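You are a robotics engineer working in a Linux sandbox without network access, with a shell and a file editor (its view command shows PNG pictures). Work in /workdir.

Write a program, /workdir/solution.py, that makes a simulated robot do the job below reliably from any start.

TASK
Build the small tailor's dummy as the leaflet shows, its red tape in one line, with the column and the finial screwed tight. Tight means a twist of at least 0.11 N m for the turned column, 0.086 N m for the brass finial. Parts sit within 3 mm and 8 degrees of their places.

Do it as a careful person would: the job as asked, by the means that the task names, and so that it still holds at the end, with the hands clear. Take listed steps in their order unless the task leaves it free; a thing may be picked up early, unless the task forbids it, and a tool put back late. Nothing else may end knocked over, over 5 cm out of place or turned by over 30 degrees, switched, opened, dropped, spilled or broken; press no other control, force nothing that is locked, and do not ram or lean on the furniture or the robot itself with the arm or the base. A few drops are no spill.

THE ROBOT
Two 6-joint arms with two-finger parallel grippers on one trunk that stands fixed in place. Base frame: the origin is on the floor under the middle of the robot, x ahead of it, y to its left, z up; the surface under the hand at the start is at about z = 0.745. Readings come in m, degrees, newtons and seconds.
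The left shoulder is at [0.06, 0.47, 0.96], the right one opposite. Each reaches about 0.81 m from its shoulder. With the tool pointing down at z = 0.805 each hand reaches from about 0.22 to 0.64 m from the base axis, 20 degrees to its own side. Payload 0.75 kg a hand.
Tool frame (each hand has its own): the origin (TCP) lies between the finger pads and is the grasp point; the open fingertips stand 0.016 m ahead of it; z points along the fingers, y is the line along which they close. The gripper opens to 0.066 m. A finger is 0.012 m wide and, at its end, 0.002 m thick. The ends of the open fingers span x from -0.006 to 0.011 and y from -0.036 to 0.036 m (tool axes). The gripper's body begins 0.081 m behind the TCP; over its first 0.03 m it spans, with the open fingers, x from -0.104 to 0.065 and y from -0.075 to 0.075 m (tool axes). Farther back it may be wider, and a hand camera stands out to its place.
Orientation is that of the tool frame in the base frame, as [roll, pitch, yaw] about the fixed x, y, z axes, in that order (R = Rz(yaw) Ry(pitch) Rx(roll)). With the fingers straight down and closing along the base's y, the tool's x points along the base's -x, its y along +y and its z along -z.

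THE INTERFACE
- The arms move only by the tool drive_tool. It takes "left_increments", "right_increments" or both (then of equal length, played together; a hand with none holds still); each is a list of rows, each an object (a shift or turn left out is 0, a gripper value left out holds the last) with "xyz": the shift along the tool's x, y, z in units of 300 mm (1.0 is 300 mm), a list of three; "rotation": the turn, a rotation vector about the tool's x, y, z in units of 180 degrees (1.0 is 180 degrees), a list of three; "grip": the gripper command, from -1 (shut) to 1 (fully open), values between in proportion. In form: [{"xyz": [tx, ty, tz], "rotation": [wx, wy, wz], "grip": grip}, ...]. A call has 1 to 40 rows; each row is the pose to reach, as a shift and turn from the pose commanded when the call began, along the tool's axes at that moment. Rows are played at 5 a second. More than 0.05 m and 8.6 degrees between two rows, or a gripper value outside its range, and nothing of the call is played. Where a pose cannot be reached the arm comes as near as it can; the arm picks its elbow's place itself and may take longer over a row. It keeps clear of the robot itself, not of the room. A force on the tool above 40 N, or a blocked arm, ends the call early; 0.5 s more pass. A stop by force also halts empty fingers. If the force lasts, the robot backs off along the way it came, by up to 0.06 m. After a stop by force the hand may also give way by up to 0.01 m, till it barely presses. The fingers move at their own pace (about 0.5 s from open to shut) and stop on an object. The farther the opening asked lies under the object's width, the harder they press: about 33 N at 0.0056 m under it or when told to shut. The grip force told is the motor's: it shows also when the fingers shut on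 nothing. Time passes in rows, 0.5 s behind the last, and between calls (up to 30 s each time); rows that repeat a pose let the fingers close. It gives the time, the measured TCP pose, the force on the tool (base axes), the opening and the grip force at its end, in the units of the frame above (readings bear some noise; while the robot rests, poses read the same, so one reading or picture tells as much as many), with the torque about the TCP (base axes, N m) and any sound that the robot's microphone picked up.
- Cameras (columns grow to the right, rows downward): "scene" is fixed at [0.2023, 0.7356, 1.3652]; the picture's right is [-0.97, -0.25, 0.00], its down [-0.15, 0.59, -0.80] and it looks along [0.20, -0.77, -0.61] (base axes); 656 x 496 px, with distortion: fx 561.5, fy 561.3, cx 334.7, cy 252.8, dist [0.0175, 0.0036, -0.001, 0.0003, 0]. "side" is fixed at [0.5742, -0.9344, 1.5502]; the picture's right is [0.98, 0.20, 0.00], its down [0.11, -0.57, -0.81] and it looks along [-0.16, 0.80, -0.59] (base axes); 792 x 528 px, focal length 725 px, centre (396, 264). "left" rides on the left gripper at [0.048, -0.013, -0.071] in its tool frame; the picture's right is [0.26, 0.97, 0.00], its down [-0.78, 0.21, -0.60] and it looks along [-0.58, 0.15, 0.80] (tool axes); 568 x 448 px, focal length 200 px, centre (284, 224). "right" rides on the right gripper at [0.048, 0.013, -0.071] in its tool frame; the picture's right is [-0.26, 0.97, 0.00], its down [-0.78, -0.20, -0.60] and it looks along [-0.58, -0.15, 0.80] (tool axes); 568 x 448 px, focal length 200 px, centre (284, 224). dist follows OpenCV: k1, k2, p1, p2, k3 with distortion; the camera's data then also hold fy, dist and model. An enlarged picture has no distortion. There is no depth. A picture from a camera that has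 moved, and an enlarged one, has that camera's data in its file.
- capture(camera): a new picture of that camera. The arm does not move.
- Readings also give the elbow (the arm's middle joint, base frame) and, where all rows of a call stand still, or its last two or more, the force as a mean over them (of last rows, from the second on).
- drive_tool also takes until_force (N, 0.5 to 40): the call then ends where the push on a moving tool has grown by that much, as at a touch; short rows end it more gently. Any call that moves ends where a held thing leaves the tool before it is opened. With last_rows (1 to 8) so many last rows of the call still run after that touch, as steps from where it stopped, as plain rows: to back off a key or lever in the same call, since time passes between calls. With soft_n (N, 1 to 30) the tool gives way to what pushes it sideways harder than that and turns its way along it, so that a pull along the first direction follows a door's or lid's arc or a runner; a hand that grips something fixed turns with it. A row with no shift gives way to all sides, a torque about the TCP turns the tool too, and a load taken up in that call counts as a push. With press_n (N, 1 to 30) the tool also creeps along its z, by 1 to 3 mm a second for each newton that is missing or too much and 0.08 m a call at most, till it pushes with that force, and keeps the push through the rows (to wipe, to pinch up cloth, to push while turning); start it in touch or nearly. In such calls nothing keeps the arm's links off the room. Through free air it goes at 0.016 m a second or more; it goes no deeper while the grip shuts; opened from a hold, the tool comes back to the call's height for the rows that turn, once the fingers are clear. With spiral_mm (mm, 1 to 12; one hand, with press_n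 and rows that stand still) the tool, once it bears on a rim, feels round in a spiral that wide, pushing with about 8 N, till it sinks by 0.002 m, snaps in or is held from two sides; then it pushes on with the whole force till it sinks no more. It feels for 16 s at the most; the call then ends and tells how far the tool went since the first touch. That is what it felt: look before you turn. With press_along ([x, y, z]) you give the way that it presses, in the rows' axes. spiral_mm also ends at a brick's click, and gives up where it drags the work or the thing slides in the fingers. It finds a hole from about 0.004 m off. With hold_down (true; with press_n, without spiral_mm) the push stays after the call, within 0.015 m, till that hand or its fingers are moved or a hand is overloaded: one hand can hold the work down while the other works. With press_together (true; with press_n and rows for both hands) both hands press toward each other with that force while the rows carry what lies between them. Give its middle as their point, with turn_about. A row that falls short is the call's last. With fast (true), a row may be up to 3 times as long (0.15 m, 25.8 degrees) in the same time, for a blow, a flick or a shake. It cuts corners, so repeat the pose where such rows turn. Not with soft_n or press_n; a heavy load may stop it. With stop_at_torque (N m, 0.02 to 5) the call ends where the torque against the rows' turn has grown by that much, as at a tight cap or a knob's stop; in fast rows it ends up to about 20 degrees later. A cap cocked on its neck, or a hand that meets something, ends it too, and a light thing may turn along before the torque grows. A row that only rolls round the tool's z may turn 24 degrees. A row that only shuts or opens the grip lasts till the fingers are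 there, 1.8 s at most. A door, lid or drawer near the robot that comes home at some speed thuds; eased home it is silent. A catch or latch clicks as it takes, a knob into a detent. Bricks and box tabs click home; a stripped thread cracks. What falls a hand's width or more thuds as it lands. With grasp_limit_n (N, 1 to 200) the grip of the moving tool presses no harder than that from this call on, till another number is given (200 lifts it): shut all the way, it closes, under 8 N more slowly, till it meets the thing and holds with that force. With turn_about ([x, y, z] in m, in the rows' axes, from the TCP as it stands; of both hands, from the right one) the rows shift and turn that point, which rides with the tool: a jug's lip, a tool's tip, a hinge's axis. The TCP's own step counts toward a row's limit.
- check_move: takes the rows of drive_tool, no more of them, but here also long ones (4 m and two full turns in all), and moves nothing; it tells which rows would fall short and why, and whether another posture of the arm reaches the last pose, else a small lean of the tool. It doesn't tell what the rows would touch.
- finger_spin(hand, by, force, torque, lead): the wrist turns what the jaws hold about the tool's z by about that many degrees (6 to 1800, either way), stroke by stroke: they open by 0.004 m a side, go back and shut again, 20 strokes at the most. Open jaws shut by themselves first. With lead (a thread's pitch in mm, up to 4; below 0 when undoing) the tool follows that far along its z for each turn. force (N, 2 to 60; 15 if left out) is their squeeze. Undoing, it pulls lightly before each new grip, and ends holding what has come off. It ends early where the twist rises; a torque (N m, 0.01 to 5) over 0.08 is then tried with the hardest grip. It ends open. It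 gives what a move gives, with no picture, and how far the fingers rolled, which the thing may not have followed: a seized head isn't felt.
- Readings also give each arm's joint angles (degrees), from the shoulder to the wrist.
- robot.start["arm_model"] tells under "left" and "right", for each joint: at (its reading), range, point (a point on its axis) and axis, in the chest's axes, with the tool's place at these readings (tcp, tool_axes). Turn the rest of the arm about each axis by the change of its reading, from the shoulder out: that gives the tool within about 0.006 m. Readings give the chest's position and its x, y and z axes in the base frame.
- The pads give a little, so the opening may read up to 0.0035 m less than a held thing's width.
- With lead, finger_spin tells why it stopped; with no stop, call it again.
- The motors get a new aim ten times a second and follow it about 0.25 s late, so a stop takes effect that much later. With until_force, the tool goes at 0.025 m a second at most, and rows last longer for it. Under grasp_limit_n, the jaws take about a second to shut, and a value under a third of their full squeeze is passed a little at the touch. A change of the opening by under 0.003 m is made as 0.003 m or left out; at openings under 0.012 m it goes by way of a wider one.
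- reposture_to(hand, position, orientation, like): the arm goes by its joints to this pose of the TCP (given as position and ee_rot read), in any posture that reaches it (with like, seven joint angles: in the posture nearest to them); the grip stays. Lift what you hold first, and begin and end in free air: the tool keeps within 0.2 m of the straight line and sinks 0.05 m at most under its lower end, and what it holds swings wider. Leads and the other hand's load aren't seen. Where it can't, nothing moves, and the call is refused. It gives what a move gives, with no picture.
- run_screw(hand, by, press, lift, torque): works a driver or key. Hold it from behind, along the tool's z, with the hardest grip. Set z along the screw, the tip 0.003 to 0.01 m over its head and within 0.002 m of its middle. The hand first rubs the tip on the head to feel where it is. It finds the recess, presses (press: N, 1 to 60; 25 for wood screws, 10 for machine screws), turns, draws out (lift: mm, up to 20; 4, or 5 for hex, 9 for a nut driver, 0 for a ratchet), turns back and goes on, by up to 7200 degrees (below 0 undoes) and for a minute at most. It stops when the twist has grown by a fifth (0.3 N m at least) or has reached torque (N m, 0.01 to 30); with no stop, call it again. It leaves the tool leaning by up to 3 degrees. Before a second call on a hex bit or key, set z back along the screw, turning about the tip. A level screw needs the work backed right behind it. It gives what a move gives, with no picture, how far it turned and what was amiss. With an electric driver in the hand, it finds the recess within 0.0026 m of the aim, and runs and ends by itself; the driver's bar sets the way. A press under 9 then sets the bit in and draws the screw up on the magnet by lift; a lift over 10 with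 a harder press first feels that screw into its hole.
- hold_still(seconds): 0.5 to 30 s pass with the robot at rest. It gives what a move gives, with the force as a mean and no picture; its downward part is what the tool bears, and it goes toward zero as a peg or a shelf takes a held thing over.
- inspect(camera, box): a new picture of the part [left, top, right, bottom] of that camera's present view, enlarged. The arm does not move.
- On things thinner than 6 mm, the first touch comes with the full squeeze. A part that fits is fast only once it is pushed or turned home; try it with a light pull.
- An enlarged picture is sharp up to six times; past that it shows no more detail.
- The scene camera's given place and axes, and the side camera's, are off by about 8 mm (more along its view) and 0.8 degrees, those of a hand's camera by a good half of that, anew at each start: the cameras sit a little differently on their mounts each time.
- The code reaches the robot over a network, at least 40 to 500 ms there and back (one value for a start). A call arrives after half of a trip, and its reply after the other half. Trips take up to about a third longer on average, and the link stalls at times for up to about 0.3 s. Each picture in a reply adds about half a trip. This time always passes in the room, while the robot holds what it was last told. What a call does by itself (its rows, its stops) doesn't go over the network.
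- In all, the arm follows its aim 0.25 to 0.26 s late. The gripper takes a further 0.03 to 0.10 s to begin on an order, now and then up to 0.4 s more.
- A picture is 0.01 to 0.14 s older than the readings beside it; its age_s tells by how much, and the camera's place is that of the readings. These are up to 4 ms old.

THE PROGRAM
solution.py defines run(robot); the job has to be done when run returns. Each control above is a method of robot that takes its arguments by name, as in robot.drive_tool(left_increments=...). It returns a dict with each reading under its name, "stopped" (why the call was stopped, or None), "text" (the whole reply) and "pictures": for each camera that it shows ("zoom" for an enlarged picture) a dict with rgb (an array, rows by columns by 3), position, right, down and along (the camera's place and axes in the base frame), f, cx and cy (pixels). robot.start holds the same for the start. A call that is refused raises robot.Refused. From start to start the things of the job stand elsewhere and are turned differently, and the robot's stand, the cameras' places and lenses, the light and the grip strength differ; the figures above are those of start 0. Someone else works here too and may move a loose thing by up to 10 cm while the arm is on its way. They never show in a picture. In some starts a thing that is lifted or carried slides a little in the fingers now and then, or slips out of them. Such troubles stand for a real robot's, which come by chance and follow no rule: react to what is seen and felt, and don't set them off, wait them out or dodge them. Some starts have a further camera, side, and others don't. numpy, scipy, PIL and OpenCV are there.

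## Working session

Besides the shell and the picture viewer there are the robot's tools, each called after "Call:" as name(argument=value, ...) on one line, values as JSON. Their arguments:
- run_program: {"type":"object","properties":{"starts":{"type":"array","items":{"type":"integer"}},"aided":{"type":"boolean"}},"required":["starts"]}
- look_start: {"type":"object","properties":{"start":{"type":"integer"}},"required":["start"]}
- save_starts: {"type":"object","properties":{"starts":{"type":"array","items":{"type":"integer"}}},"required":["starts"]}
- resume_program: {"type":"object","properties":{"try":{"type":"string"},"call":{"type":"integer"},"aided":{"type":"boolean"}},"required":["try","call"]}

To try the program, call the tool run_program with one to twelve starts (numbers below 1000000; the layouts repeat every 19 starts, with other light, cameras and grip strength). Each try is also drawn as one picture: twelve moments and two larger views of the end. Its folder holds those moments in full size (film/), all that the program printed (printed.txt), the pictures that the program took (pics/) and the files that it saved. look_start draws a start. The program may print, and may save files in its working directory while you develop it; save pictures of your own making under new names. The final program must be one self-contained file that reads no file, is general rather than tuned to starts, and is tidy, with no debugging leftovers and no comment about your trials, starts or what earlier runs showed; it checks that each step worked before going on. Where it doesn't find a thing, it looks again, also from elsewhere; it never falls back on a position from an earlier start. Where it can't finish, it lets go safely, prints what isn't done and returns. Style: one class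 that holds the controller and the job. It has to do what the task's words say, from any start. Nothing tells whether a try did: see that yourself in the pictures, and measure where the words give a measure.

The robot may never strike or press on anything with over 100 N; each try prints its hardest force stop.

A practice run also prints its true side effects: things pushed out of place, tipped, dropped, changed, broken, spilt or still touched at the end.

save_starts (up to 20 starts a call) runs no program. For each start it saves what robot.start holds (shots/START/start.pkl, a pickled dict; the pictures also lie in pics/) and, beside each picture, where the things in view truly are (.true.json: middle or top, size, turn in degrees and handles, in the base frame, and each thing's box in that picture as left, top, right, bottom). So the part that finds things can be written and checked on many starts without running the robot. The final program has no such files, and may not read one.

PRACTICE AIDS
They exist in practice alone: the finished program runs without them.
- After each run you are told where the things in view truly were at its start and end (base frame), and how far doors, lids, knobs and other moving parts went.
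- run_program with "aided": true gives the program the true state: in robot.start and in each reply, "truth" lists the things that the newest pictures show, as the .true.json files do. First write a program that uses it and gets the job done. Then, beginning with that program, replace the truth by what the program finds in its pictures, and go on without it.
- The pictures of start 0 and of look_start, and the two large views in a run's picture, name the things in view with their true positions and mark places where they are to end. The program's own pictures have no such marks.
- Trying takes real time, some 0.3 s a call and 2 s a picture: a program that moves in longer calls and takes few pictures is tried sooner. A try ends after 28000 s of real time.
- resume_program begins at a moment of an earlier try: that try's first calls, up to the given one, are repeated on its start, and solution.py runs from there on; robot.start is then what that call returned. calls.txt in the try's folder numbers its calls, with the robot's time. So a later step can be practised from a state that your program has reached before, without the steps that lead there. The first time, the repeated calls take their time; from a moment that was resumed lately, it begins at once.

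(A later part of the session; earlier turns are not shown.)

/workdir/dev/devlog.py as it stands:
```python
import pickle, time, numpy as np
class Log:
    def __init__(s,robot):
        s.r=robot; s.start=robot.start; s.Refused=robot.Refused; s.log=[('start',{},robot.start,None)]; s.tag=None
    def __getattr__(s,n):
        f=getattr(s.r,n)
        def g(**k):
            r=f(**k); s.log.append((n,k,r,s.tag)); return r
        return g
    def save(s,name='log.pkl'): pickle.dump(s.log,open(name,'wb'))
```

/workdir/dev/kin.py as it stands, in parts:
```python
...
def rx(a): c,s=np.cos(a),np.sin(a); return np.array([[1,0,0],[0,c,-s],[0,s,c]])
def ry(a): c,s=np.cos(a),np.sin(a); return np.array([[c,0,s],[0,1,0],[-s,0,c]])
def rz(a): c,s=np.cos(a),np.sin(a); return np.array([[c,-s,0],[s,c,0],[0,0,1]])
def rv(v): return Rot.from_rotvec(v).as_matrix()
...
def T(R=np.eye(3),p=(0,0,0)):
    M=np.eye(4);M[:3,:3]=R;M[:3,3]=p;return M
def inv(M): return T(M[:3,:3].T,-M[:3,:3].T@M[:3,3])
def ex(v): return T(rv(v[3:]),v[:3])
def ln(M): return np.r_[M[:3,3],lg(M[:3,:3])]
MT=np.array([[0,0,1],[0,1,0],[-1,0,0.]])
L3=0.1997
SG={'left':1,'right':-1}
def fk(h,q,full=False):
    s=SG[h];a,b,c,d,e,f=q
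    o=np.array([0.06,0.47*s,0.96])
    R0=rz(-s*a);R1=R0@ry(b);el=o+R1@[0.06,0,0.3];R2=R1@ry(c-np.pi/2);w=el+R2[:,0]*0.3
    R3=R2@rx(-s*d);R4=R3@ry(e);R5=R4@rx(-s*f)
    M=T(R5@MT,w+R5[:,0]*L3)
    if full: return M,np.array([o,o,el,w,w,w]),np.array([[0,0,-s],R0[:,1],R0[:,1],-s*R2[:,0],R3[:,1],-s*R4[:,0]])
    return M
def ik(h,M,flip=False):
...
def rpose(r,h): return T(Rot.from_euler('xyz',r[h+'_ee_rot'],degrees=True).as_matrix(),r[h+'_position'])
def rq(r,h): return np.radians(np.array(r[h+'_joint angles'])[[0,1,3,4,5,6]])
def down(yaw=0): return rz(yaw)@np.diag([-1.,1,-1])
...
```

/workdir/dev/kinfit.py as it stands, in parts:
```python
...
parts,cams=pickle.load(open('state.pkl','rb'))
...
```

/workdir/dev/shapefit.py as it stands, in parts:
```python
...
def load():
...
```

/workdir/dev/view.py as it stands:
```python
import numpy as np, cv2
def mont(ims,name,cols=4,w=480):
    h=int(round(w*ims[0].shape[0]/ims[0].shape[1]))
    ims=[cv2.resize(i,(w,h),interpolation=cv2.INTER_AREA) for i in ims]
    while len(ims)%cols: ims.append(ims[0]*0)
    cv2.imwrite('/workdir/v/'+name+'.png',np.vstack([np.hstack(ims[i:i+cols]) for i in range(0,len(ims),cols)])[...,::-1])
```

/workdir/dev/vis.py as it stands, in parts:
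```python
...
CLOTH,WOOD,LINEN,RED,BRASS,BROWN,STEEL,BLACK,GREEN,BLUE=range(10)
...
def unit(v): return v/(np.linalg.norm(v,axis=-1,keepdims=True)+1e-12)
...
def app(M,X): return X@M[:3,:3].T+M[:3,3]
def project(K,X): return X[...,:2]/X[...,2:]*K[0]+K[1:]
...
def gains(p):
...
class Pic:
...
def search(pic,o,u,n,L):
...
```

```bash
cd /workdir/dev; cat > kinfit2.py <<'E'
from kinfit import *
def fk2(h,q,x):
    s=SG[h];a,b,c,d,e,f=q+x['dq']
    M=T(p=[0.06,0.47*s,0.96])@ex(x['base'])@T(rz(-s*a))@ex(x['j2'])@T(ry(b))@T(p=[0.06,0,0.3])@ex(x['j3'])@T(ry(c-np.pi/2))@T(p=[0.3,0,0])@ex(x['j4'])@T(rx(-s*d))@ex(x['j5'])@T(ry(e))@ex(x['j6'])@T(rx(-s*f))@T(MT,[L3,0,0])
    return M
sets={'dq':[('dq',range(5))],
 'base':[('dq',range(5)),('base',[0,1,2])],
 'base6':[('dq',range(5)),('base',[0,1,2,3,4])],
 'len':[('dq',range(5)),('j3',[2]),('j4',[0])],
 'ecc':[('dq',range(5)),('sin',range(6)),('cos',range(6))],
 'gain':[('dq',range(5)),('gain',range(6))],
 'play':[('dq',range(5)),('play',range(6))],
 'full':[('dq',range(5)),('base',[0,1,2,3,4]),('j2',[0,1,3]),('j3',[2,3,5]),('j4',[0,1,2,5]),('j5',[2,5]),('j6',[1,2,5])],
 }
for s in [0,2,6,10]:
  for h in SG:
    D=[c for k,c in cams.items() if len(k)==3 and k[0]==s and k[1]==h and c['n']>=3]
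    Q=np.array([rq(c['read'],h) for c in D]); mount=inv(rpose(D[0]['read'],h))@D[0]['given']
    Q=np.array([ik(h,rpose(c['read'],h)) for c in D])
    line=''
    for nm,S in sets.items():
        idx=[(k,i) for k,r in S for i in r]+[('m',i) for i in range(6)]
        def res(v):
            x={k:np.zeros(6) for k in 'dq base j2 j3 j4 j5 j6 m sin cos gain play'.split()}
            for (k,i),a in zip(idx,v): x[k][i]=a
            out=[]
            for c,q in zip(D,Q):
                sag=q-ik(h,c['cmd'])
                q=q+x['sin']*np.sin(q)+x['cos']*np.cos(q)+x['gain']*q+x['play']*np.tanh(sag/0.002)
                e=ln(inv(fk2(h,q,x)@ex(x['m'])@mount)@c['M']); out.append(np.r_[e[:3]*1e3,np.degrees(e[3:])*4])
            return np.r_[np.ravel(out),v*10]
        f=least_squares(res,np.zeros(len(idx)),loss='soft_l1');e=f.fun[:-len(idx)].reshape(-1,6)
        line+=' %s %.2f/%.2f'%(nm,np.median(abs(e[:,:3]))*1.5,np.median(abs(e[:,3:]))*1.5/4)
        if nm in('base6','len'): print('    ',nm,f.x*1e3)
    print(s,h,len(D),line)
E
python3 kinfit2.py
```

```text
     base6 [ 20.21  13.15  -2.73 -70.41 -11.72  -3.1   -3.26   0.16  -2.43  -8.15   1.22   3.53   0.91  -0.65  -0.18 -62.43]
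     len [ 30.89   3.72   1.75 -73.35 -14.91   1.13  -0.47   1.63   4.21   1.5    1.22   0.98 -73.03]
0 left 14  dq 0.87/0.17 base 0.67/0.11 base6 0.74/0.11 len 0.98/0.17 ecc 1.02/0.19 gain 1.04/0.18 play 0.96/0.18 full 0.64/0.11
     base6 [  1.12 -30.73  13.31   7.95 -34.76  -2.7   -0.7   -0.67 -15.33  11.89  -2.62  -1.96   9.94   1.47  -0.85   3.34]
     len [  4.29 -12.27  16.81   8.52 -37.51  -1.29  -1.17  -2.68  -1.94   8.9    2.19  -1.35   6.44]
0 right 13  dq 0.70/0.10 base 0.54/0.07 base6 0.55/0.09 len 0.66/0.08 ecc 0.67/0.09 gain 0.67/0.08 play 0.51/0.09 full 0.33/0.07
     base6 [  7.98   4.04  -5.11 -24.74  40.4    6.45  -1.12  -0.77   1.74  -1.78  -3.49   0.84   0.69  -0.81   8.66  40.94]
     len [  0.77  10.1  -18.32 -26.61  46.52   0.09   2.68  -3.46   0.78   2.6   -0.41   8.01  47.97]
2 left 21  dq 1.09/0.10 base 0.41/0.07 base6 0.37/0.07 len 0.73/0.07 ecc 0.62/0.12 gain 0.53/0.12 play 1.08/0.09 full 0.31/0.06
     base6 [ -8.2    2.33  -7.65  23.89  -7.92  -3.57  -0.87  -0.76   0.29  -1.24   1.38  -2.52   0.65  -8.98   0.77 -69.74]
     len [ -3.83   1.09  -1.2   22.25 -13.59  -0.79  -2.21   1.25  -2.38  -1.07  -9.25   0.48 -65.07]
2 right 14  dq 0.84/0.14 base 0.37/0.09 base6 0.35/0.09 len 0.85/0.10 ecc 0.77/0.16 gain 0.89/0.16 play 0.82/0.10 full 0.21/0.09
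     base6 [ 20.41  -0.16   5.23 -64.16 -37.11  -5.91  -2.32   0.97   2.76  -2.62  -2.58   7.     2.56   1.95   3.29  77.17]
     len [ 33.91  -2.73   6.77 -67.   -35.52  -2.16  -2.38  -2.56   7.17   0.52   2.17   4.3   64.89]
6 left 13  dq 1.70/0.35 base 0.43/0.10 base6 0.44/0.08 len 1.52/0.34 ecc 1.08/0.30 gain 1.37/0.32 play 1.47/0.39 full 0.34/0.07
     base6 [ -4.     3.13  -2.05  13.06 -49.61  -9.74  -0.86   0.13   1.5   -0.4   -1.    -2.78   3.43  -7.1    1.99  16.55]
     len [  9.    -7.5   15.2   12.35 -58.89  -1.15  -4.6   -0.51  -3.07   1.97  -6.58   1.58  28.04]
6 right 14  dq 1.46/0.16 base 0.46/0.07 base6 0.42/0.07 len 0.86/0.16 ecc 0.92/0.21 gain 1.01/0.20 play 1.40/0.15 full 0.36/0.08
     base6 [-10.07  -2.99   0.94  34.42 -21.96  -4.53   2.5    1.1   -1.66   0.15  -7.86   1.05   9.08   1.27  -1.5   88.74]
     len [ -8.13  -7.06   9.27  35.36 -26.97  -2.21  -3.26  -8.14   0.88   5.25   1.25  -1.5   86.83]
10 left 15  dq 1.27/0.08 base 0.33/0.05 base6 0.42/0.07 len 0.61/0.06 ecc 0.72/0.13 gain 0.69/0.14 play 1.16/0.11 full 0.29/0.06
     base6 [-3.56  1.66 -3.3  10.05 33.76  5.41  0.03 -0.21  2.22 -0.04  2.31 -2.15 -1.69  6.23 -0.97 10.82]
     len [-13.17   3.18  -8.78  12.41  37.08   0.16   2.4    2.21  -2.63  -1.38   4.59  -1.77   2.04]
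10 right 13  dq 0.96/0.12 base 0.24/0.06 base6 0.22/0.04 len 0.60/0.11 ecc 0.39/0.13 gain 0.47/0.16 play 0.65/0.15 full 0.17/0.04
```

```bash
cd /workdir; cat > solution.py <<'E'
import sys; sys.path.insert(0,'/workdir/dev')
import numpy as np, cv2, pickle
from kin import *
from devlog import Log
def run(robot):
    robot=Log(robot)
    try: job(robot)
    finally: robot.save()
def job(robot):
    h='left';st={}
    def rep(M):
        st['c']=M;robot.tag=('rep',M)
        return robot.reposture_to(hand=h,position=list(M[:3,3]),orientation=list(Rot.from_matrix(M[:3,:3]).as_euler('xyz',degrees=True)))
    def go(Ms,tag):
        rows=[]
        for M in Ms:
            e=ln(inv(st['c'])@M);rows.append({'xyz':list(e[:3]/0.3),'rotation':list(e[3:]/np.pi)})
        st['c']=Ms[-1];robot.tag=(tag,Ms[-1])
        return robot.drive_tool(**{h+'_increments':rows})
    M=T(down(0),[0.35,0.15,0.95]);rep(M)
    M=T(p=[0,0,-0.03])@M;go([M],'down')
    for i in range(5): go([M],'hold')
    for ax in range(3):
        for sg in(1,-1):
            for i in range(12):
                M=T(p=np.eye(3)[ax]*0.001*sg)@M;go([M],'step%d%+d'%(ax,sg))
            for i in range(2): go([M],'hold')
    rng=np.random.default_rng(1)
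    for h in SG:
      for k in range(14):
        while 1:
            M=T(rv(np.r_[rng.normal(0,0.3,2),0])@down(rng.uniform(-1.5,1.5)),[rng.uniform(0.25,0.5),SG[h]*rng.uniform(0.05,0.5),rng.uniform(0.88,1.1)])
            q=ik(h,M)
            if q is not None and abs(q[5])<2.8 and q[2]>0.5 and q[4]<1.9: break
        try: rep(M)
        except robot.Refused as e: print(e);continue
        for j in range(5):
            q=q+rng.choice([-1,1],6)*np.radians(rng.uniform(0.1,2,6))
            go([fk(h,q)]*2,'rnd'+h)
      rep(T(down(0),[0.25,0.55*SG[h],1.05]))
E
```

```text
(no output)
```

Call:
run_program(starts=[1,12])

```text
start 1: the program ran to its end; ended at 337 s after 261 calls; force stops 0; side effects: none; picture: runs/007_start1/film.png
truly, at the start (base frame, m): dummy foot middle [0.43, 0.02, 0.76], turned 121.0 degrees; brass collar middle [0.452, 0.192, 0.75], turned 172.0 degrees; hip block middle [0.584, 0.027, 0.772], turned 89.0 degrees; waist block middle [0.54, 0.286, 0.77], turned -161.0 degrees; chest block middle [0.325, -0.157, 0.768], turned 159.0 degrees; shoulder block middle [0.661, 0.39, 0.771], turned -141.0 degrees; neck block middle [0.521, 0.172, 0.764], turned -78.0 degrees; neck disc middle [0.613, 0.157, 0.75], turned 43.0 degrees; turned column middle [0.499, -0.212, 0.761], turned 148.0 degrees; brass finial middle [0.394, 0.24, 0.759], turned 114.0 degrees
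truly, at the end (base frame, m): dummy foot middle [0.43, 0.02, 0.76], turned 121.0 degrees; brass collar middle [0.452, 0.192, 0.75], turned 172.0 degrees; hip block middle [0.584, 0.027, 0.772], turned 89.0 degrees; waist block middle [0.54, 0.286, 0.77], turned -161.0 degrees; chest block middle [0.325, -0.157, 0.768], turned 159.0 degrees; shoulder block middle [0.661, 0.39, 0.771], turned -141.0 degrees; neck block middle [0.521, 0.172, 0.764], turned -78.0 degrees; neck disc middle [0.613, 0.157, 0.75], turned 43.0 degrees; turned column middle [0.499, -0.212, 0.761], turned 148.0 degrees; brass finial middle [0.394, 0.24, 0.759], turned 114.0 degrees; new rubber middle [0.444, -0.84, 0.765], turned -90.0 degrees

start 12: the program ran to its end; ended at 260 s after 261 calls; force stops 0; side effects: none; picture: runs/007_start12/film.png
truly, at the start (base frame, m): dummy foot middle [0.319, 0.247, 0.76], turned -106.0 degrees; brass collar middle [0.495, 0.303, 0.75], turned 95.0 degrees; hip block middle [0.456, -0.157, 0.772], turned -112.0 degrees; waist block middle [0.378, 0.522, 0.77], turned -73.0 degrees; chest block middle [0.331, -0.056, 0.768], turned 51.0 degrees; shoulder block middle [0.522, 0.443, 0.771], turned 24.0 degrees; neck block middle [0.353, 0.046, 0.764], turned -107.0 degrees; neck disc middle [0.473, 0.165, 0.75], turned -118.0 degrees; turned column middle [0.473, 0.071, 0.761], turned 117.0 degrees; brass finial middle [0.585, 0.213, 0.759], turned 63.0 degrees
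truly, at the end (base frame, m): dummy foot middle [0.319, 0.247, 0.76], turned -106.0 degrees; brass collar middle [0.495, 0.303, 0.75], turned 95.0 degrees; hip block middle [0.456, -0.157, 0.772], turned -112.0 degrees; waist block middle [0.378, 0.522, 0.77], turned -73.0 degrees; chest block middle [0.331, -0.056, 0.768], turned 51.0 degrees; shoulder block middle [0.522, 0.443, 0.771], turned 24.0 degrees; neck block middle [0.353, 0.046, 0.764], turned -107.0 degrees; neck disc middle [0.473, 0.165, 0.75], turned -118.0 degrees; turned column middle [0.473, 0.071, 0.761], turned 117.0 degrees; brass finial middle [0.585, 0.213, 0.759], turned 63.0 degrees; new rubber middle [0.394, -0.74, 0.765], turned -90.0 degrees; wooden rest middle [0.394, -0.74, 0.753], turned -90.0 degrees; clamp bar middle [0.49, -0.74, 0.751], turned -87.0 degrees
```

```bash
cd /workdir/dev; cat > fric.py <<'E'
import pickle,glob
from kin import *
np.set_printoptions(precision=2,suppress=True,linewidth=170)
def gravq(h,q):
    M,pts,ax=fk(h,q,True)
    ms=[(0.8,(pts[1]+pts[2])/2+0.0,2),(0.75,(pts[2]+pts[3])/2,4),(0.9,pts[3]+(M[:3,3]-pts[3])*0.5,6)]
    t=np.zeros(6)
    for m,c,n in ms:
        for j in range(n): t[j]+=ax[j]@np.cross(c-pts[j],[0,0,-9.81*m])
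    return t
for i,d in enumerate(sorted(glob.glob('../runs/007_*'))):
    L=pickle.load(open(d+'/log.pkl','rb'))[1:]
    if i==0:
      for n,k,r,t in L[:63]:
        M=rpose(r,'left');print(r['t'],t[0],(M[:3,3]-[0.35,0.15,0.92])*1e3,np.degrees(ik('left',M)-ik('left',t[1])))
    for h in SG:
        D=[(ik(h,rpose(a[2],h)),ik(h,rpose(b[2],h)),ik(h,b[3][1])) for a,b in zip(L,L[1:]) if b[3][0]=='rnd'+h]
        q0,q1,c=np.array(D).transpose(1,0,2);G=np.array([gravq(h,q) for q in q1])
        for j in range(6):
            mv=(q1-q0)[:,j];ok=abs(mv)>np.radians(0.25);s=np.sign(mv)
            A=np.c_[np.ones(len(s)),G[:,j],-s,-s*abs(G[:,j])][ok];y=np.degrees(q1-c)[ok,j]
            x=np.linalg.solve(A.T@A+1e-2*np.eye(4),A.T@y);print(d[-7:],h,j,ok.sum(),x,'res',np.std(A@x-y).round(3),'G',G[:,j].mean().round(2),G[:,j].std().round(2))
E
python3 fric.py
```

```text
1.3 rep [-2.1 -0.2 27.3] [ 0.24  0.41 -0.08 -0.03  0.45  0.14]
2.3 down [-2.1 -0.1 -3.7] [ 0.23  0.5  -0.01 -0.03  0.29  0.14]
3.4 hold [-2.1 -0.2 -4.7] [ 0.24  0.58  0.07 -0.03  0.13  0.15]
4.5 hold [-2.2  0.  -5. ] [ 0.23  0.56  0.16 -0.03  0.06  0.14]
5.5 hold [-2.2  0.1 -5.2] [ 0.22  0.56  0.2  -0.03  0.02  0.13]
6.6 hold [-2.3  0.3 -5.5] [ 0.21  0.55  0.29 -0.03 -0.05  0.12]
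7.6 hold [-2.4  0.4 -5.6] [ 0.22  0.53  0.33 -0.03 -0.08  0.12]
8.7 step0+1 [-2.4  0.5 -5.8] [ 0.34  0.46  0.49 -0.11 -0.09  0.17]
9.7 step0+1 [-2.1  0.7 -6.1] [ 0.35  0.41  0.62 -0.03 -0.11  0.16]
10.8 step0+1 [-2.   1.6 -7. ] [ 0.35  0.42  0.79 -0.02 -0.01  0.15]
11.9 step0+1 [-0.7  2.6 -7.8] [ 0.23  0.47  0.88 -0.01 -0.01  0.03]
12.9 step0+1 [-0.4  2.7 -7.4] [ 0.29  0.34  1.   -0.01  0.01  0.09]
14.0 step0+1 [ 0.9  2.3 -8.1] [ 0.3   0.48  0.93 -0.02 -0.06  0.1 ]
15.1 step0+1 [ 1.9  2.5 -7.8] [ 0.28  0.43  0.94 -0.02 -0.02  0.18]
16.1 step0+1 [ 2.2  2.6 -7.6] [ 0.34  0.31  1.08 -0.02 -0.05  0.14]
17.2 step0+1 [ 3.8  3.3 -7.4] [ 0.22  0.28  1.09 -0.02 -0.02  0.12]
18.2 step0+1 [ 4.7  3.2 -8.1] [ 0.23  0.33  1.16 -0.03 -0.14  0.04]
19.4 step0+1 [ 6.   2.6 -7.7] [ 0.26  0.41  0.94 -0.03 -0.01  0.06]
20.4 step0+1 [ 7.4  2.  -7.2] [ 0.27  0.5   0.7  -0.03  0.15  0.08]
21.5 hold [ 7.5  2.  -7. ] [ 0.26  0.5   0.66 -0.03  0.19  0.07]
22.5 hold [ 7.7  2.  -6.9] [ 0.28  0.47  0.68 -0.11  0.13  0.11]
23.6 step0-1 [ 7.8  1.9 -6.9] [ 0.18  0.62  0.45 -0.11  0.21  0.01]
24.6 step0-1 [ 7.9  1.9 -6.7] [ 0.05  0.7   0.29 -0.04  0.22 -0.15]
25.7 step0-1 [ 8.   1.7 -6.8] [-0.04  0.86  0.05 -0.04  0.29 -0.23]
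26.7 step0-1 [ 8.   1.7 -7. ] [-0.1   0.96 -0.06 -0.11  0.24 -0.27]
27.8 step0-1 [ 7.1  2.3 -7.9] [-0.2   1.08 -0.07 -0.03  0.33 -0.4 ]
28.8 step0-1 [ 6.3  2.5 -8.9] [-0.21  1.2  -0.04 -0.1   0.26 -0.38]
29.9 step0-1 [ 5.3  2.7 -9.5] [-0.23  1.3  -0.07 -0.09  0.33 -0.31]
30.9 step0-1 [ 5.1  2.8 -9.7] [-0.32  1.4  -0.18 -0.09  0.34 -0.39]
31.9 step0-1 [  4.3   3.6 -10.8] [-0.44  1.53 -0.15 -0.01  0.39 -0.55]
33.0 step0-1 [  2.4   3.3 -11.8] [-0.3   1.66 -0.15 -0.07  0.47 -0.4 ]
34.0 step0-1 [  1.8   3.7 -12.5] [-0.38  1.71 -0.08 -0.07  0.35 -0.47]
35.1 step0-1 [  0.1   4.  -12.6] [-0.34  1.6   0.13 -0.06  0.26 -0.43]
36.2 hold [  0.    4.1 -12.6] [-0.34  1.57  0.17 -0.06  0.24 -0.43]
37.3 hold [ -0.3   3.9 -12.5] [-0.29  1.56  0.17 -0.06  0.26 -0.39]
38.4 step1+1 [ -0.4   3.8 -13. ] [-0.19  1.72  0.02 -0.06  0.24 -0.28]
39.4 step1+1 [ -0.5   3.8 -13.2] [-0.09  1.86 -0.15 -0.06  0.27 -0.18]
40.5 step1+1 [ -1.7   5.1 -13.5] [ 0.    1.7   0.17 -0.06  0.12 -0.09]
41.6 step1+1 [ -1.7   5.2 -13.5] [ 0.09  1.82 -0.01 -0.06  0.18 -0.01]
42.7 step1+1 [ -2.3   6.1 -13.9] [ 0.19  1.84  0.05 -0.13  0.17  0.12]
43.8 step1+1 [ -2.5   6.4 -14. ] [ 0.27  1.91 -0.05 -0.13  0.19  0.2 ]
44.8 step1+1 [ -3.5   7.5 -13.1] [ 0.33  1.67  0.15 -0.06  0.17  0.23]
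45.9 step1+1 [ -3.8   7.9 -12.9] [ 0.41  1.7   0.07 -0.07  0.22  0.22]
47.0 step1+1 [ -2.7   8.8 -12.6] [ 0.32  1.82 -0.18 -0.07  0.34  0.23]
48.1 step1+1 [ -3.    9.4 -13.2] [ 0.38  1.88 -0.14 -0.07  0.25  0.29]
49.1 step1+1 [ -2.9  10.5 -12.4] [ 0.37  1.73 -0.08 -0.08  0.19  0.28]
50.2 step1+1 [ -2.8  11.9 -12.2] [ 0.32  1.77 -0.17 -0.08  0.38  0.14]
51.2 hold [ -2.9  12.1 -12.2] [ 0.32  1.73 -0.11 -0.08  0.36  0.13]
52.2 hold [ -2.9  12.2 -12.2] [ 0.31  1.72 -0.09 -0.08  0.36  0.12]
53.3 step1-1 [ -2.9  12.3 -12.1] [ 0.2   1.57  0.11 -0.08  0.3   0.12]
54.4 step1-1 [ -2.9  12.4 -12. ] [ 0.1   1.34  0.45 -0.09  0.06  0.02]
55.4 step1-1 [ -2.8  12.3 -11.9] [ 0.01  1.22  0.6  -0.09  0.02 -0.07]
56.5 step1-1 [ -2.9  12.4 -11.7] [-0.08  1.14  0.68 -0.08  0.16 -0.17]
57.6 step1-1 [ -2.6  12.1 -11.2] [-0.17  0.96  0.85 -0.09  0.03 -0.26]
58.6 step1-1 [ -1.8  11.2 -10.2] [-0.26  0.88  0.76 -0.09  0.06 -0.44]
59.6 step1-1 [-1.4 10.6 -9.3] [-0.33  0.72  0.81 -0.1   0.02 -0.5 ]
60.7 step1-1 [-1.7 10.1 -9.2] [-0.35  0.62  0.96 -0.09 -0.02 -0.42]
61.7 step1-1 [-2.4  8.8 -8.8] [-0.25  0.45  1.12 -0.09 -0.16 -0.32]
62.8 step1-1 [-1.6  7.6 -7.8] [-0.34  0.45  0.91 -0.02 -0.02 -0.44]
63.8 step1-1 [-1.3  7.  -7.1] [-0.37  0.43  0.8  -0.09  0.18 -0.45]
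64.9 step1-1 [-2.   5.4 -6.7] [-0.25  0.31  0.91 -0.09  0.06 -0.32]
65.9 hold [-2.   5.2 -6.5] [-0.23  0.32  0.85 -0.09  0.11 -0.4 ]
67.0 hold [-1.9  5.1 -6.5] [-0.23  0.35  0.81 -0.09  0.12 -0.4 ]
_start1 left 0 55 [0.   0.   0.24 0.  ] res 0.126 G 0.0 0.0
_start1 left 1 46 [0.11 0.13 0.15 0.07] res 0.165 G 4.68 1.7
_start1 left 2 43 [0.2  0.1  0.   0.11] res 0.231 G 3.59 0.23
_start1 left 3 63 [ 0.02  0.78  0.15 -0.34] res 0.131 G -0.06 0.15
_start1 left 4 63 [0.01 0.3  0.09 0.16] res 0.176 G -0.03 0.16
_start1 left 5 50 [0.   0.   0.24 0.  ] res 0.176 G 0.0 0.0
_start1 right 0 56 [0.02 0.   0.25 0.  ] res 0.167 G 0.0 0.0
_start1 right 1 45 [0.07 0.14 0.08 0.08] res 0.159 G 4.66 2.02
_start1 right 2 42 [ 0.18  0.11 -0.12  0.17] res 0.188 G 3.6 0.26
_start1 right 3 59 [0.01 0.65 0.02 0.38] res 0.122 G 0.06 0.28
_start1 right 4 63 [0.01 0.46 0.08 0.02] res 0.17 G -0.01 0.13
_start1 right 5 53 [-0.01 -0.    0.32  0.  ] res 0.22 G 0.0 0.0
start12 left 0 56 [-0.03  0.    0.3   0.  ] res 0.125 G 0.0 0.0
start12 left 1 47 [-0.11  0.18  0.2   0.07] res 0.183 G 4.68 1.71
start12 left 2 47 [ 0.59 -0.01 -0.06  0.12] res 0.253 G 3.59 0.23
start12 left 3 57 [-0.02  0.58  0.17 -0.2 ] res 0.119 G -0.06 0.15
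start12 left 4 64 [ 0.04  0.8   0.09 -0.06] res 0.186 G -0.03 0.15
start12 left 5 50 [-0.03 -0.    0.35 -0.  ] res 0.202 G -0.0 0.0
start12 right 0 53 [0.04 0.   0.22 0.  ] res 0.194 G 0.0 0.0
start12 right 1 48 [0.04 0.15 0.06 0.08] res 0.169 G 4.66 2.02
start12 right 2 38 [-0.66  0.35 -0.59  0.29] res 0.224 G 3.6 0.26
start12 right 3 62 [-0.01  0.55  0.05  0.19] res 0.168 G 0.06 0.28
start12 right 4 61 [-0.    0.25  0.03  0.19] res 0.225 G -0.01 0.13
start12 right 5 55 [ 0.02 -0.    0.22  0.  ] res 0.257 G -0.0 0.0
```

```bash
cd /workdir; cat > solution.py <<'E'
import sys; sys.path.insert(0,'/workdir/dev')
import numpy as np, cv2, pickle
from kin import *
from devlog import Log
def run(robot):
    robot=Log(robot)
    try: job(robot)
    finally: robot.save()
def job(robot):
    def rep(h,M):
        return robot.reposture_to(hand=h,position=list(M[:3,3]),orientation=list(Rot.from_matrix(M[:3,:3]).as_euler('xyz',degrees=True)))
    for h in SG:
        rep(h,T(down(np.pi/2*SG[h]),[0.33,{'left':0.55,'right':-0.4}[h],0.86]))
        for g in [1,0.3,-0.4,-1]:
            robot.tag=('own',h,g)
            robot.drive_tool(**{h+'_increments':[{'grip':g}]*2})
            robot.inspect(camera=h,box=[142,112,426,336])
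        robot.drive_tool(**{h+'_increments':[{'grip':0}]*2})
        rep(h,T(down(0),[0.3,0.4*SG[h],1.0]))
    rep('right',T(rz(np.pi/2)@ry(-0.6)@down(0),[0.3,-0.06,0.95]))
    for yaw in [-2.2,-1.57,-0.8,0,0.8,1.57]:
        rep('left',T(down(yaw),[0.3,0.12,0.95]))
        robot.tag=('other',yaw)
        robot.hold_still(seconds=0.5)
        robot.inspect(camera='right',box=[142,200,426,424])
        robot.inspect(camera='scene',box=[200,60,420,226])
E
```

```text
(no output)
```

Call:
run_program(starts=[0,2,6,10])

```text
start 0: the program ran to its end; ended at 55 s after 47 calls; force stops 0; side effects: none; picture: runs/008_start0/film.png
truly, at the start (base frame, m): dummy foot middle [0.315, 0.116, 0.76], turned -161.0 degrees; brass collar middle [0.348, -0.06, 0.75], turned -157.0 degrees; hip block middle [0.524, 0.104, 0.772], turned 91.0 degrees; waist block middle [0.582, 0.282, 0.77], turned 42.0 degrees; chest block middle [0.441, -0.068, 0.768], turned -179.0 degrees; shoulder block middle [0.437, 0.257, 0.771], turned -163.0 degrees; neck block middle [0.587, -0.198, 0.764], turned 20.0 degrees; neck disc middle [0.331, 0.334, 0.75], turned 170.0 degrees; turned column middle [0.331, -0.236, 0.761], turned 11.0 degrees; brass finial middle [0.448, 0.018, 0.759], turned -146.0 degrees
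truly, at the end (base frame, m): dummy foot middle [0.315, 0.116, 0.76], turned -161.0 degrees; brass collar middle [0.348, -0.06, 0.75], turned -157.0 degrees; hip block middle [0.524, 0.104, 0.772], turned 91.0 degrees; waist block middle [0.582, 0.282, 0.77], turned 42.0 degrees; chest block middle [0.441, -0.068, 0.768], turned -179.0 degrees; shoulder block middle [0.437, 0.257, 0.771], turned -163.0 degrees; neck block middle [0.587, -0.198, 0.764], turned 20.0 degrees; neck disc middle [0.331, 0.334, 0.75], turned 170.0 degrees; turned column middle [0.331, -0.236, 0.761], turned 11.0 degrees; brass finial middle [0.448, 0.018, 0.759], turned -146.0 degrees; leaflet middle [0.744, 0.104, 0.878], turned -91.0 degrees

start 2: the program ran to its end; ended at 38 s after 47 calls; force stops 0; side effects: none; picture: runs/008_start2/film.png
truly, at the start (base frame, m): dummy foot middle [0.443, 0.102, 0.76], turned -55.0 degrees; brass collar middle [0.352, 0.286, 0.75], turned 114.0 degrees; hip block middle [0.457, -0.238, 0.772], turned 105.0 degrees; waist block middle [0.364, 0.426, 0.77], turned 113.0 degrees; chest block middle [0.345, -0.117, 0.768], turned -150.0 degrees; shoulder block middle [0.558, 0.395, 0.771], turned -73.0 degrees; neck block middle [0.538, -0.114, 0.764], turned 116.0 degrees; neck disc middle [0.444, 0.25, 0.75], turned 58.0 degrees; turned column middle [0.462, -0.066, 0.761], turned -113.0 degrees; brass finial middle [0.471, 0.335, 0.759], turned 8.0 degrees; leaflet middle [0.757, 0.074, 0.878], turned -92.0 degrees
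truly, at the end (base frame, m): dummy foot middle [0.443, 0.102, 0.76], turned -55.0 degrees; brass collar middle [0.352, 0.286, 0.75], turned 114.0 degrees; hip block middle [0.457, -0.238, 0.772], turned 105.0 degrees; waist block middle [0.364, 0.426, 0.77], turned 113.0 degrees; chest block middle [0.345, -0.117, 0.768], turned -150.0 degrees; shoulder block middle [0.558, 0.395, 0.771], turned -73.0 degrees; neck block middle [0.538, -0.114, 0.764], turned 116.0 degrees; neck disc middle [0.444, 0.25, 0.75], turned 58.0 degrees; turned column middle [0.462, -0.066, 0.761], turned -113.0 degrees; brass finial middle [0.471, 0.335, 0.759], turned 8.0 degrees

start 6: the program ran to its end; ended at 41 s after 47 calls; force stops 0; side effects: none; picture: runs/008_start6/film.png
truly, at the start (base frame, m): dummy foot middle [0.44, 0.057, 0.76], turned -117.0 degrees; brass collar middle [0.473, 0.329, 0.75], turned 122.0 degrees; hip block middle [0.498, -0.106, 0.772], turned 72.0 degrees; waist block middle [0.375, 0.399, 0.77], turned -130.0 degrees; chest block middle [0.387, -0.164, 0.768], turned 95.0 degrees; shoulder block middle [0.482, 0.221, 0.771], turned 153.0 degrees; neck block middle [0.324, -0.31, 0.764], turned 88.0 degrees; neck disc middle [0.312, 0.264, 0.75], turned -50.0 degrees; turned column middle [0.298, -0.09, 0.761], turned -110.0 degrees; brass finial middle [0.274, 0.169, 0.759], turned -54.0 degrees; leaflet middle [0.692, 0.07, 0.878], turned -82.0 degrees
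truly, at the end (base frame, m): dummy foot middle [0.44, 0.057, 0.76], turned -117.0 degrees; brass collar middle [0.473, 0.329, 0.75], turned 122.0 degrees; hip block middle [0.498, -0.106, 0.772], turned 72.0 degrees; waist block middle [0.375, 0.399, 0.77], turned -130.0 degrees; chest block middle [0.387, -0.164, 0.768], turned 95.0 degrees; shoulder block middle [0.482, 0.221, 0.771], turned 153.0 degrees; neck block middle [0.324, -0.31, 0.764], turned 88.0 degrees; neck disc middle [0.312, 0.264, 0.75], turned -50.0 degrees; turned column middle [0.298, -0.09, 0.761], turned -110.0 degrees; brass finial middle [0.274, 0.169, 0.759], turned -54.0 degrees; leaflet middle [0.692, 0.07, 0.878], turned -82.0 degrees

start 10: the program ran to its end; ended at 40 s after 47 calls; force stops 0; side effects: none; picture: runs/008_start10/film.png
truly, at the start (base frame, m): dummy foot middle [0.511, 0.056, 0.76], turned 11.0 degrees; brass collar middle [0.376, 0.251, 0.75], turned 44.0 degrees; hip block middle [0.341, -0.006, 0.772], turned 137.0 degrees; waist block middle [0.574, 0.346, 0.77], turned -78.0 degrees; chest block middle [0.517, -0.165, 0.768], turned 142.0 degrees; shoulder block middle [0.491, 0.511, 0.771], turned 143.0 degrees; neck block middle [0.476, 0.346, 0.764], turned -160.0 degrees; neck disc middle [0.378, 0.548, 0.75], turned 138.0 degrees; turned column middle [0.301, 0.157, 0.761], turned -91.0 degrees; brass finial middle [0.397, 0.166, 0.759], turned 46.0 degrees
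truly, at the end (base frame, m): dummy foot middle [0.511, 0.056, 0.76], turned 11.0 degrees; brass collar middle [0.376, 0.251, 0.75], turned 44.0 degrees; hip block middle [0.341, -0.006, 0.772], turned 137.0 degrees; waist block middle [0.574, 0.346, 0.77], turned -78.0 degrees; chest block middle [0.517, -0.165, 0.768], turned 142.0 degrees; shoulder block middle [0.491, 0.511, 0.771], turned 143.0 degrees; neck block middle [0.476, 0.346, 0.764], turned -160.0 degrees; neck disc middle [0.378, 0.548, 0.75], turned 138.0 degrees; turned column middle [0.301, 0.157, 0.761], turned -91.0 degrees; brass finial middle [0.397, 0.166, 0.759], turned 46.0 degrees
```

```bash
cd /workdir/dev; python3 - <<'E'
import pickle
from view import *
L=pickle.load(open(f'/workdir/runs/008_start0/log.pkl','rb'))
z=[(255*(r['pictures']['zoom']['rgb']/255.)**0.6).astype(np.uint8) for n,k,r,t in L if n=='inspect']
mont(z[:4]+z[8:20:2]+z[9:20:2],'a',4,440)
print([r['left_finger_gap'] for n,k,r,t in L if n=='drive_tool'])
E
```

```text
[0.066, 0.0429, 0.02, 0.0, 0.033, 0.033, 0.033, 0.033, 0.033, 0.033]
```

View /workdir/v/a.png

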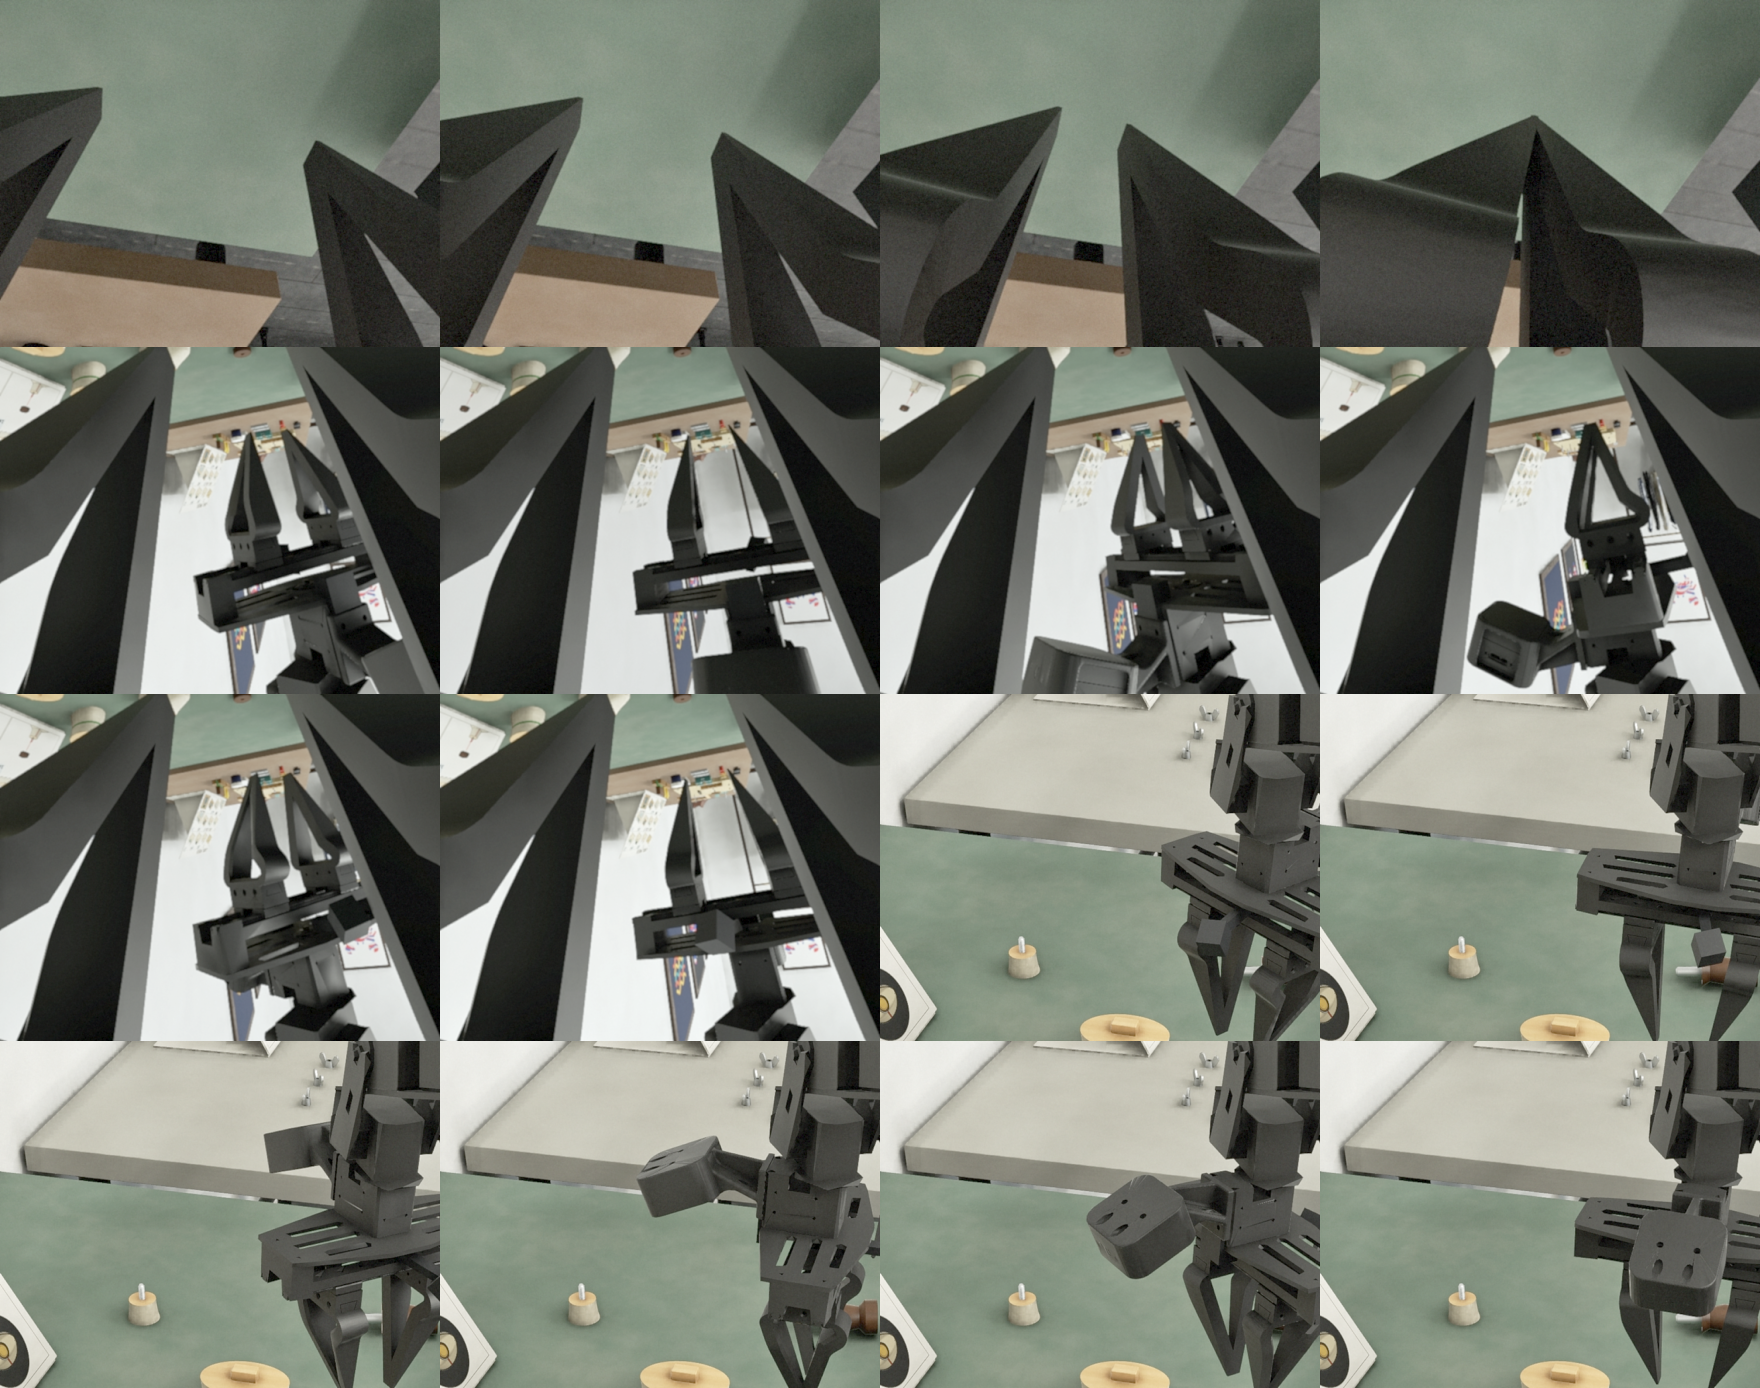

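```bash
cd /workdir/dev; cat > fingerfit.py <<'E'
from kinfit import *
from vis import *
def calib(s,h):
    D=[c for k,c in cams.items() if len(k)==3 and k[0]==s and k[1]==h and c['n']>=3]
    Q=[ik(h,rpose(c['read'],h)) for c in D]; mount=inv(rpose(D[0]['read'],h))@D[0]['given']
    def res(x):
        out=[]
        for c,q in zip(D,Q):
            e=ln(inv(T(p=x[12:])@fk(h,q+x[:6])@ex(x[6:12])@mount)@c['M']); out.append(np.r_[e[:3]*2e3,np.degrees(e[3:])*10])
        return np.r_[np.ravel(out),x/([.03]*6+[.004]*3+[.005]*3+[.005]*3)]
    f=least_squares(res,np.zeros(15),loss='soft_l1');x=f.x
    print(s,h,np.degrees(x[:6]),x[6:9]*1e3,np.degrees(x[9:12]),x[12:]*1e3)
    return ex(x[6:12])@mount
F=np.array([[18,8,-14],[6,1,16],[-6,0,16],[-14,0,-14]])*1e-3
data=[];mounts={}
for s in [0,2,6,10]:
    L=pickle.load(open(f'../runs/008_start{s}/log.pkl','rb'));g={c:gains(p) for c,p in L[0][2]['pictures'].items()}
    for h in SG: mounts[s,h]=calib(s,h)
    for (n0,k0,r0,t0),(n,k,r,t) in zip(L,L[1:]):
        if n=='inspect' and t[0]=='own' and t[2]>-1: data.append((s,t[1],r0[t[1]+'_finger_gap'],Pic(r['pictures']['zoom'],g[t[1]])))
keys=list(mounts)
TS=np.r_[np.linspace(0.1,0.95,16),1+np.linspace(.25,.8,8),2+np.linspace(0.05,.7,12)]
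def pts(F,gap,dt=0):
    p=np.stack([np.interp(TS+dt,range(4),F[:,i]) for i in range(3)],1)+[0,gap/2,0]
    return np.r_[p,p*[1,-1,1]]
x=np.zeros(12+6*len(keys));F0=F.copy()
def model(x,s,h): i=12+6*keys.index((s,h));return inv(ex(x[i:i+6])@mounts[s,h]),F0+x[:12].reshape(4,3)
for Lr in [30,20,10,6,4,4]:
    obs=[]
    for s,h,gap,pic in data:
        M,F=model(x,s,h);u=project(pic.K,app(M,pts(F,gap)));t=unit(project(pic.K,app(M,pts(F,gap,.01)))-u)
        n=np.c_[-t[:,1],t[:,0]]*np.repeat([-1,1],len(TS))[:,None]
        o=np.zeros((len(u),7));o[:,5]=BLACK;o[:,6]=CLOTH
        off,ok,dark,inb=search(pic,o,u,n,Lr);obs.append((u+n*off[:,None],n,ok,u))
    def res(x):
        out=[]
        for (s,h,gap,pic),(tg,n,ok,u) in zip(data,obs):
            M,F=model(x,s,h);out.append(np.sum(n*(project(pic.K,app(M,pts(F,gap)))-tg),1)[ok])
        sg=np.r_[[.02,.02,1e-5,.005,.005,1e-5,.005,.005,.002,.02,.02,1e-5],np.tile([.0001,.0001,.0005,.0004,.0004,.001],len(keys))]
        return np.r_[np.concatenate(out),x/sg]
    f=least_squares(res,x,loss='soft_l1',f_scale=Lr/8,x_scale=1e-3);x=f.x
    print(Lr,np.mean([o[2].mean() for o in obs]),np.median(abs(f.fun)),(model(x,*keys[0])[1]*1e3).ravel())
print((x[12:].reshape(-1,6)*[1e3,1e3,1e3,57,57,57]))
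from view import mont
ims=[]
for (s,h,gap,pic),(tg,n,ok,u) in list(zip(data,obs))[:12:2]:
    im=pic.rgb.copy()
    for a,b in zip(u,ok): cv2.circle(im,(int(a[0]+.5),int(a[1]+.5)),1,(0,255,255) if b else (255,0,255),-1)
    ims.append(im)
mont(ims,'a',3,450)
E
python3 fingerfit.py
```

```text
0 left [ 1.13  0.46 -0.22 -4.16 -0.75  3.52] [0.88 3.44 0.38] [ 0.    0.03 -0.04] [-3.91 -3.6   0.34]
0 right [ 0.03 -0.67  0.71  0.54 -1.94  0.13] [-2.6  -1.88  9.39] [ 0.1  -0.04  0.  ] [-2.62 -0.65 -1.61]
2 left [ 0.42  0.26 -0.34 -1.55  2.33 -2.32] [-3.48  1.    0.59] [-0.03  0.5   0.04] [ 5.85 -1.49 -0.85]
2 right [-0.46  0.08 -0.44  1.33 -0.46 -3.94] [ 1.51 -2.44  0.57] [-0.51  0.03 -0.04] [-3.64 -0.85 -0.81]
6 left [ 1.07 -0.12  0.36 -3.83 -2.1  -4.47] [-2.18  7.27  1.85] [0.14 0.18 0.04] [-6.14 -3.5   0.21]
6 right [-0.22  0.08 -0.15  0.79 -2.78  0.94] [-1.04 -2.75  3.33] [-0.41  0.12  0.02] [-9.59 -0.98 -0.33]
10 left [-0.57 -0.27  0.1   2.04 -1.26 -5.04] [-7.71  1.78  8.67] [ 0.07 -0.08  0.05] [-4.13  2.62  0.63]
10 right [-0.19 -0.02 -0.21  0.64  1.97  0.62] [ 2.24 -2.16 -1.87] [ 0.35 -0.07  0.02] [ 5.67 -0.1  -0.62]
30 0.726273148148148 0.5030135111086231 [ 14.93  15.93 -14.     8.21  -0.06  16.    -2.59   0.49  13.7  -13.05   3.41 -14.  ]
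20 0.7100694444444443 0.31023054171749864 [ 14.02  15.3  -14.     8.48   0.12  16.    -1.19  -0.21  15.86 -13.16   3.39 -14.  ]
10 0.703125 0.17283933908383453 [ 14.05  15.35 -14.     8.68   0.09  16.    -1.42  -0.15  15.4  -12.59   3.09 -14.  ]
6 0.6915509259259259 0.13230019081479227 [ 14.03  15.4  -14.     8.75   0.08  16.    -1.41  -0.16  15.4  -12.28   2.93 -14.  ]
4 0.6817129629629631 0.11763579339886555 [ 14.05  15.39 -14.     8.78   0.07  16.    -1.42  -0.16  15.44 -12.18   2.88 -14.  ]
4 0.6747685185185185 0.11782605425995964 [ 14.04  15.41 -14.     8.78   0.07  16.    -1.42  -0.16  15.43 -12.17   2.87 -14.  ]
[[ 0.21  0.02 -0.09  0.    0.   -0.02]
 [-0.08 -0.04 -0.23  0.   -0.   -0.25]
 [ 0.02  0.03 -0.47 -0.    0.   -0.  ]
 [ 0.04 -0.16 -0.99 -0.   -0.    0.16]
 [-0.03 -0.03 -0.41 -0.    0.    0.05]
 [-0.35 -0.09 -0.17 -0.    0.    0.24]
 [-0.02 -0.02 -2.28  0.    0.   -0.24]
 [ 0.06 -0.07 -0.04 -0.   -0.    0.21]]
```

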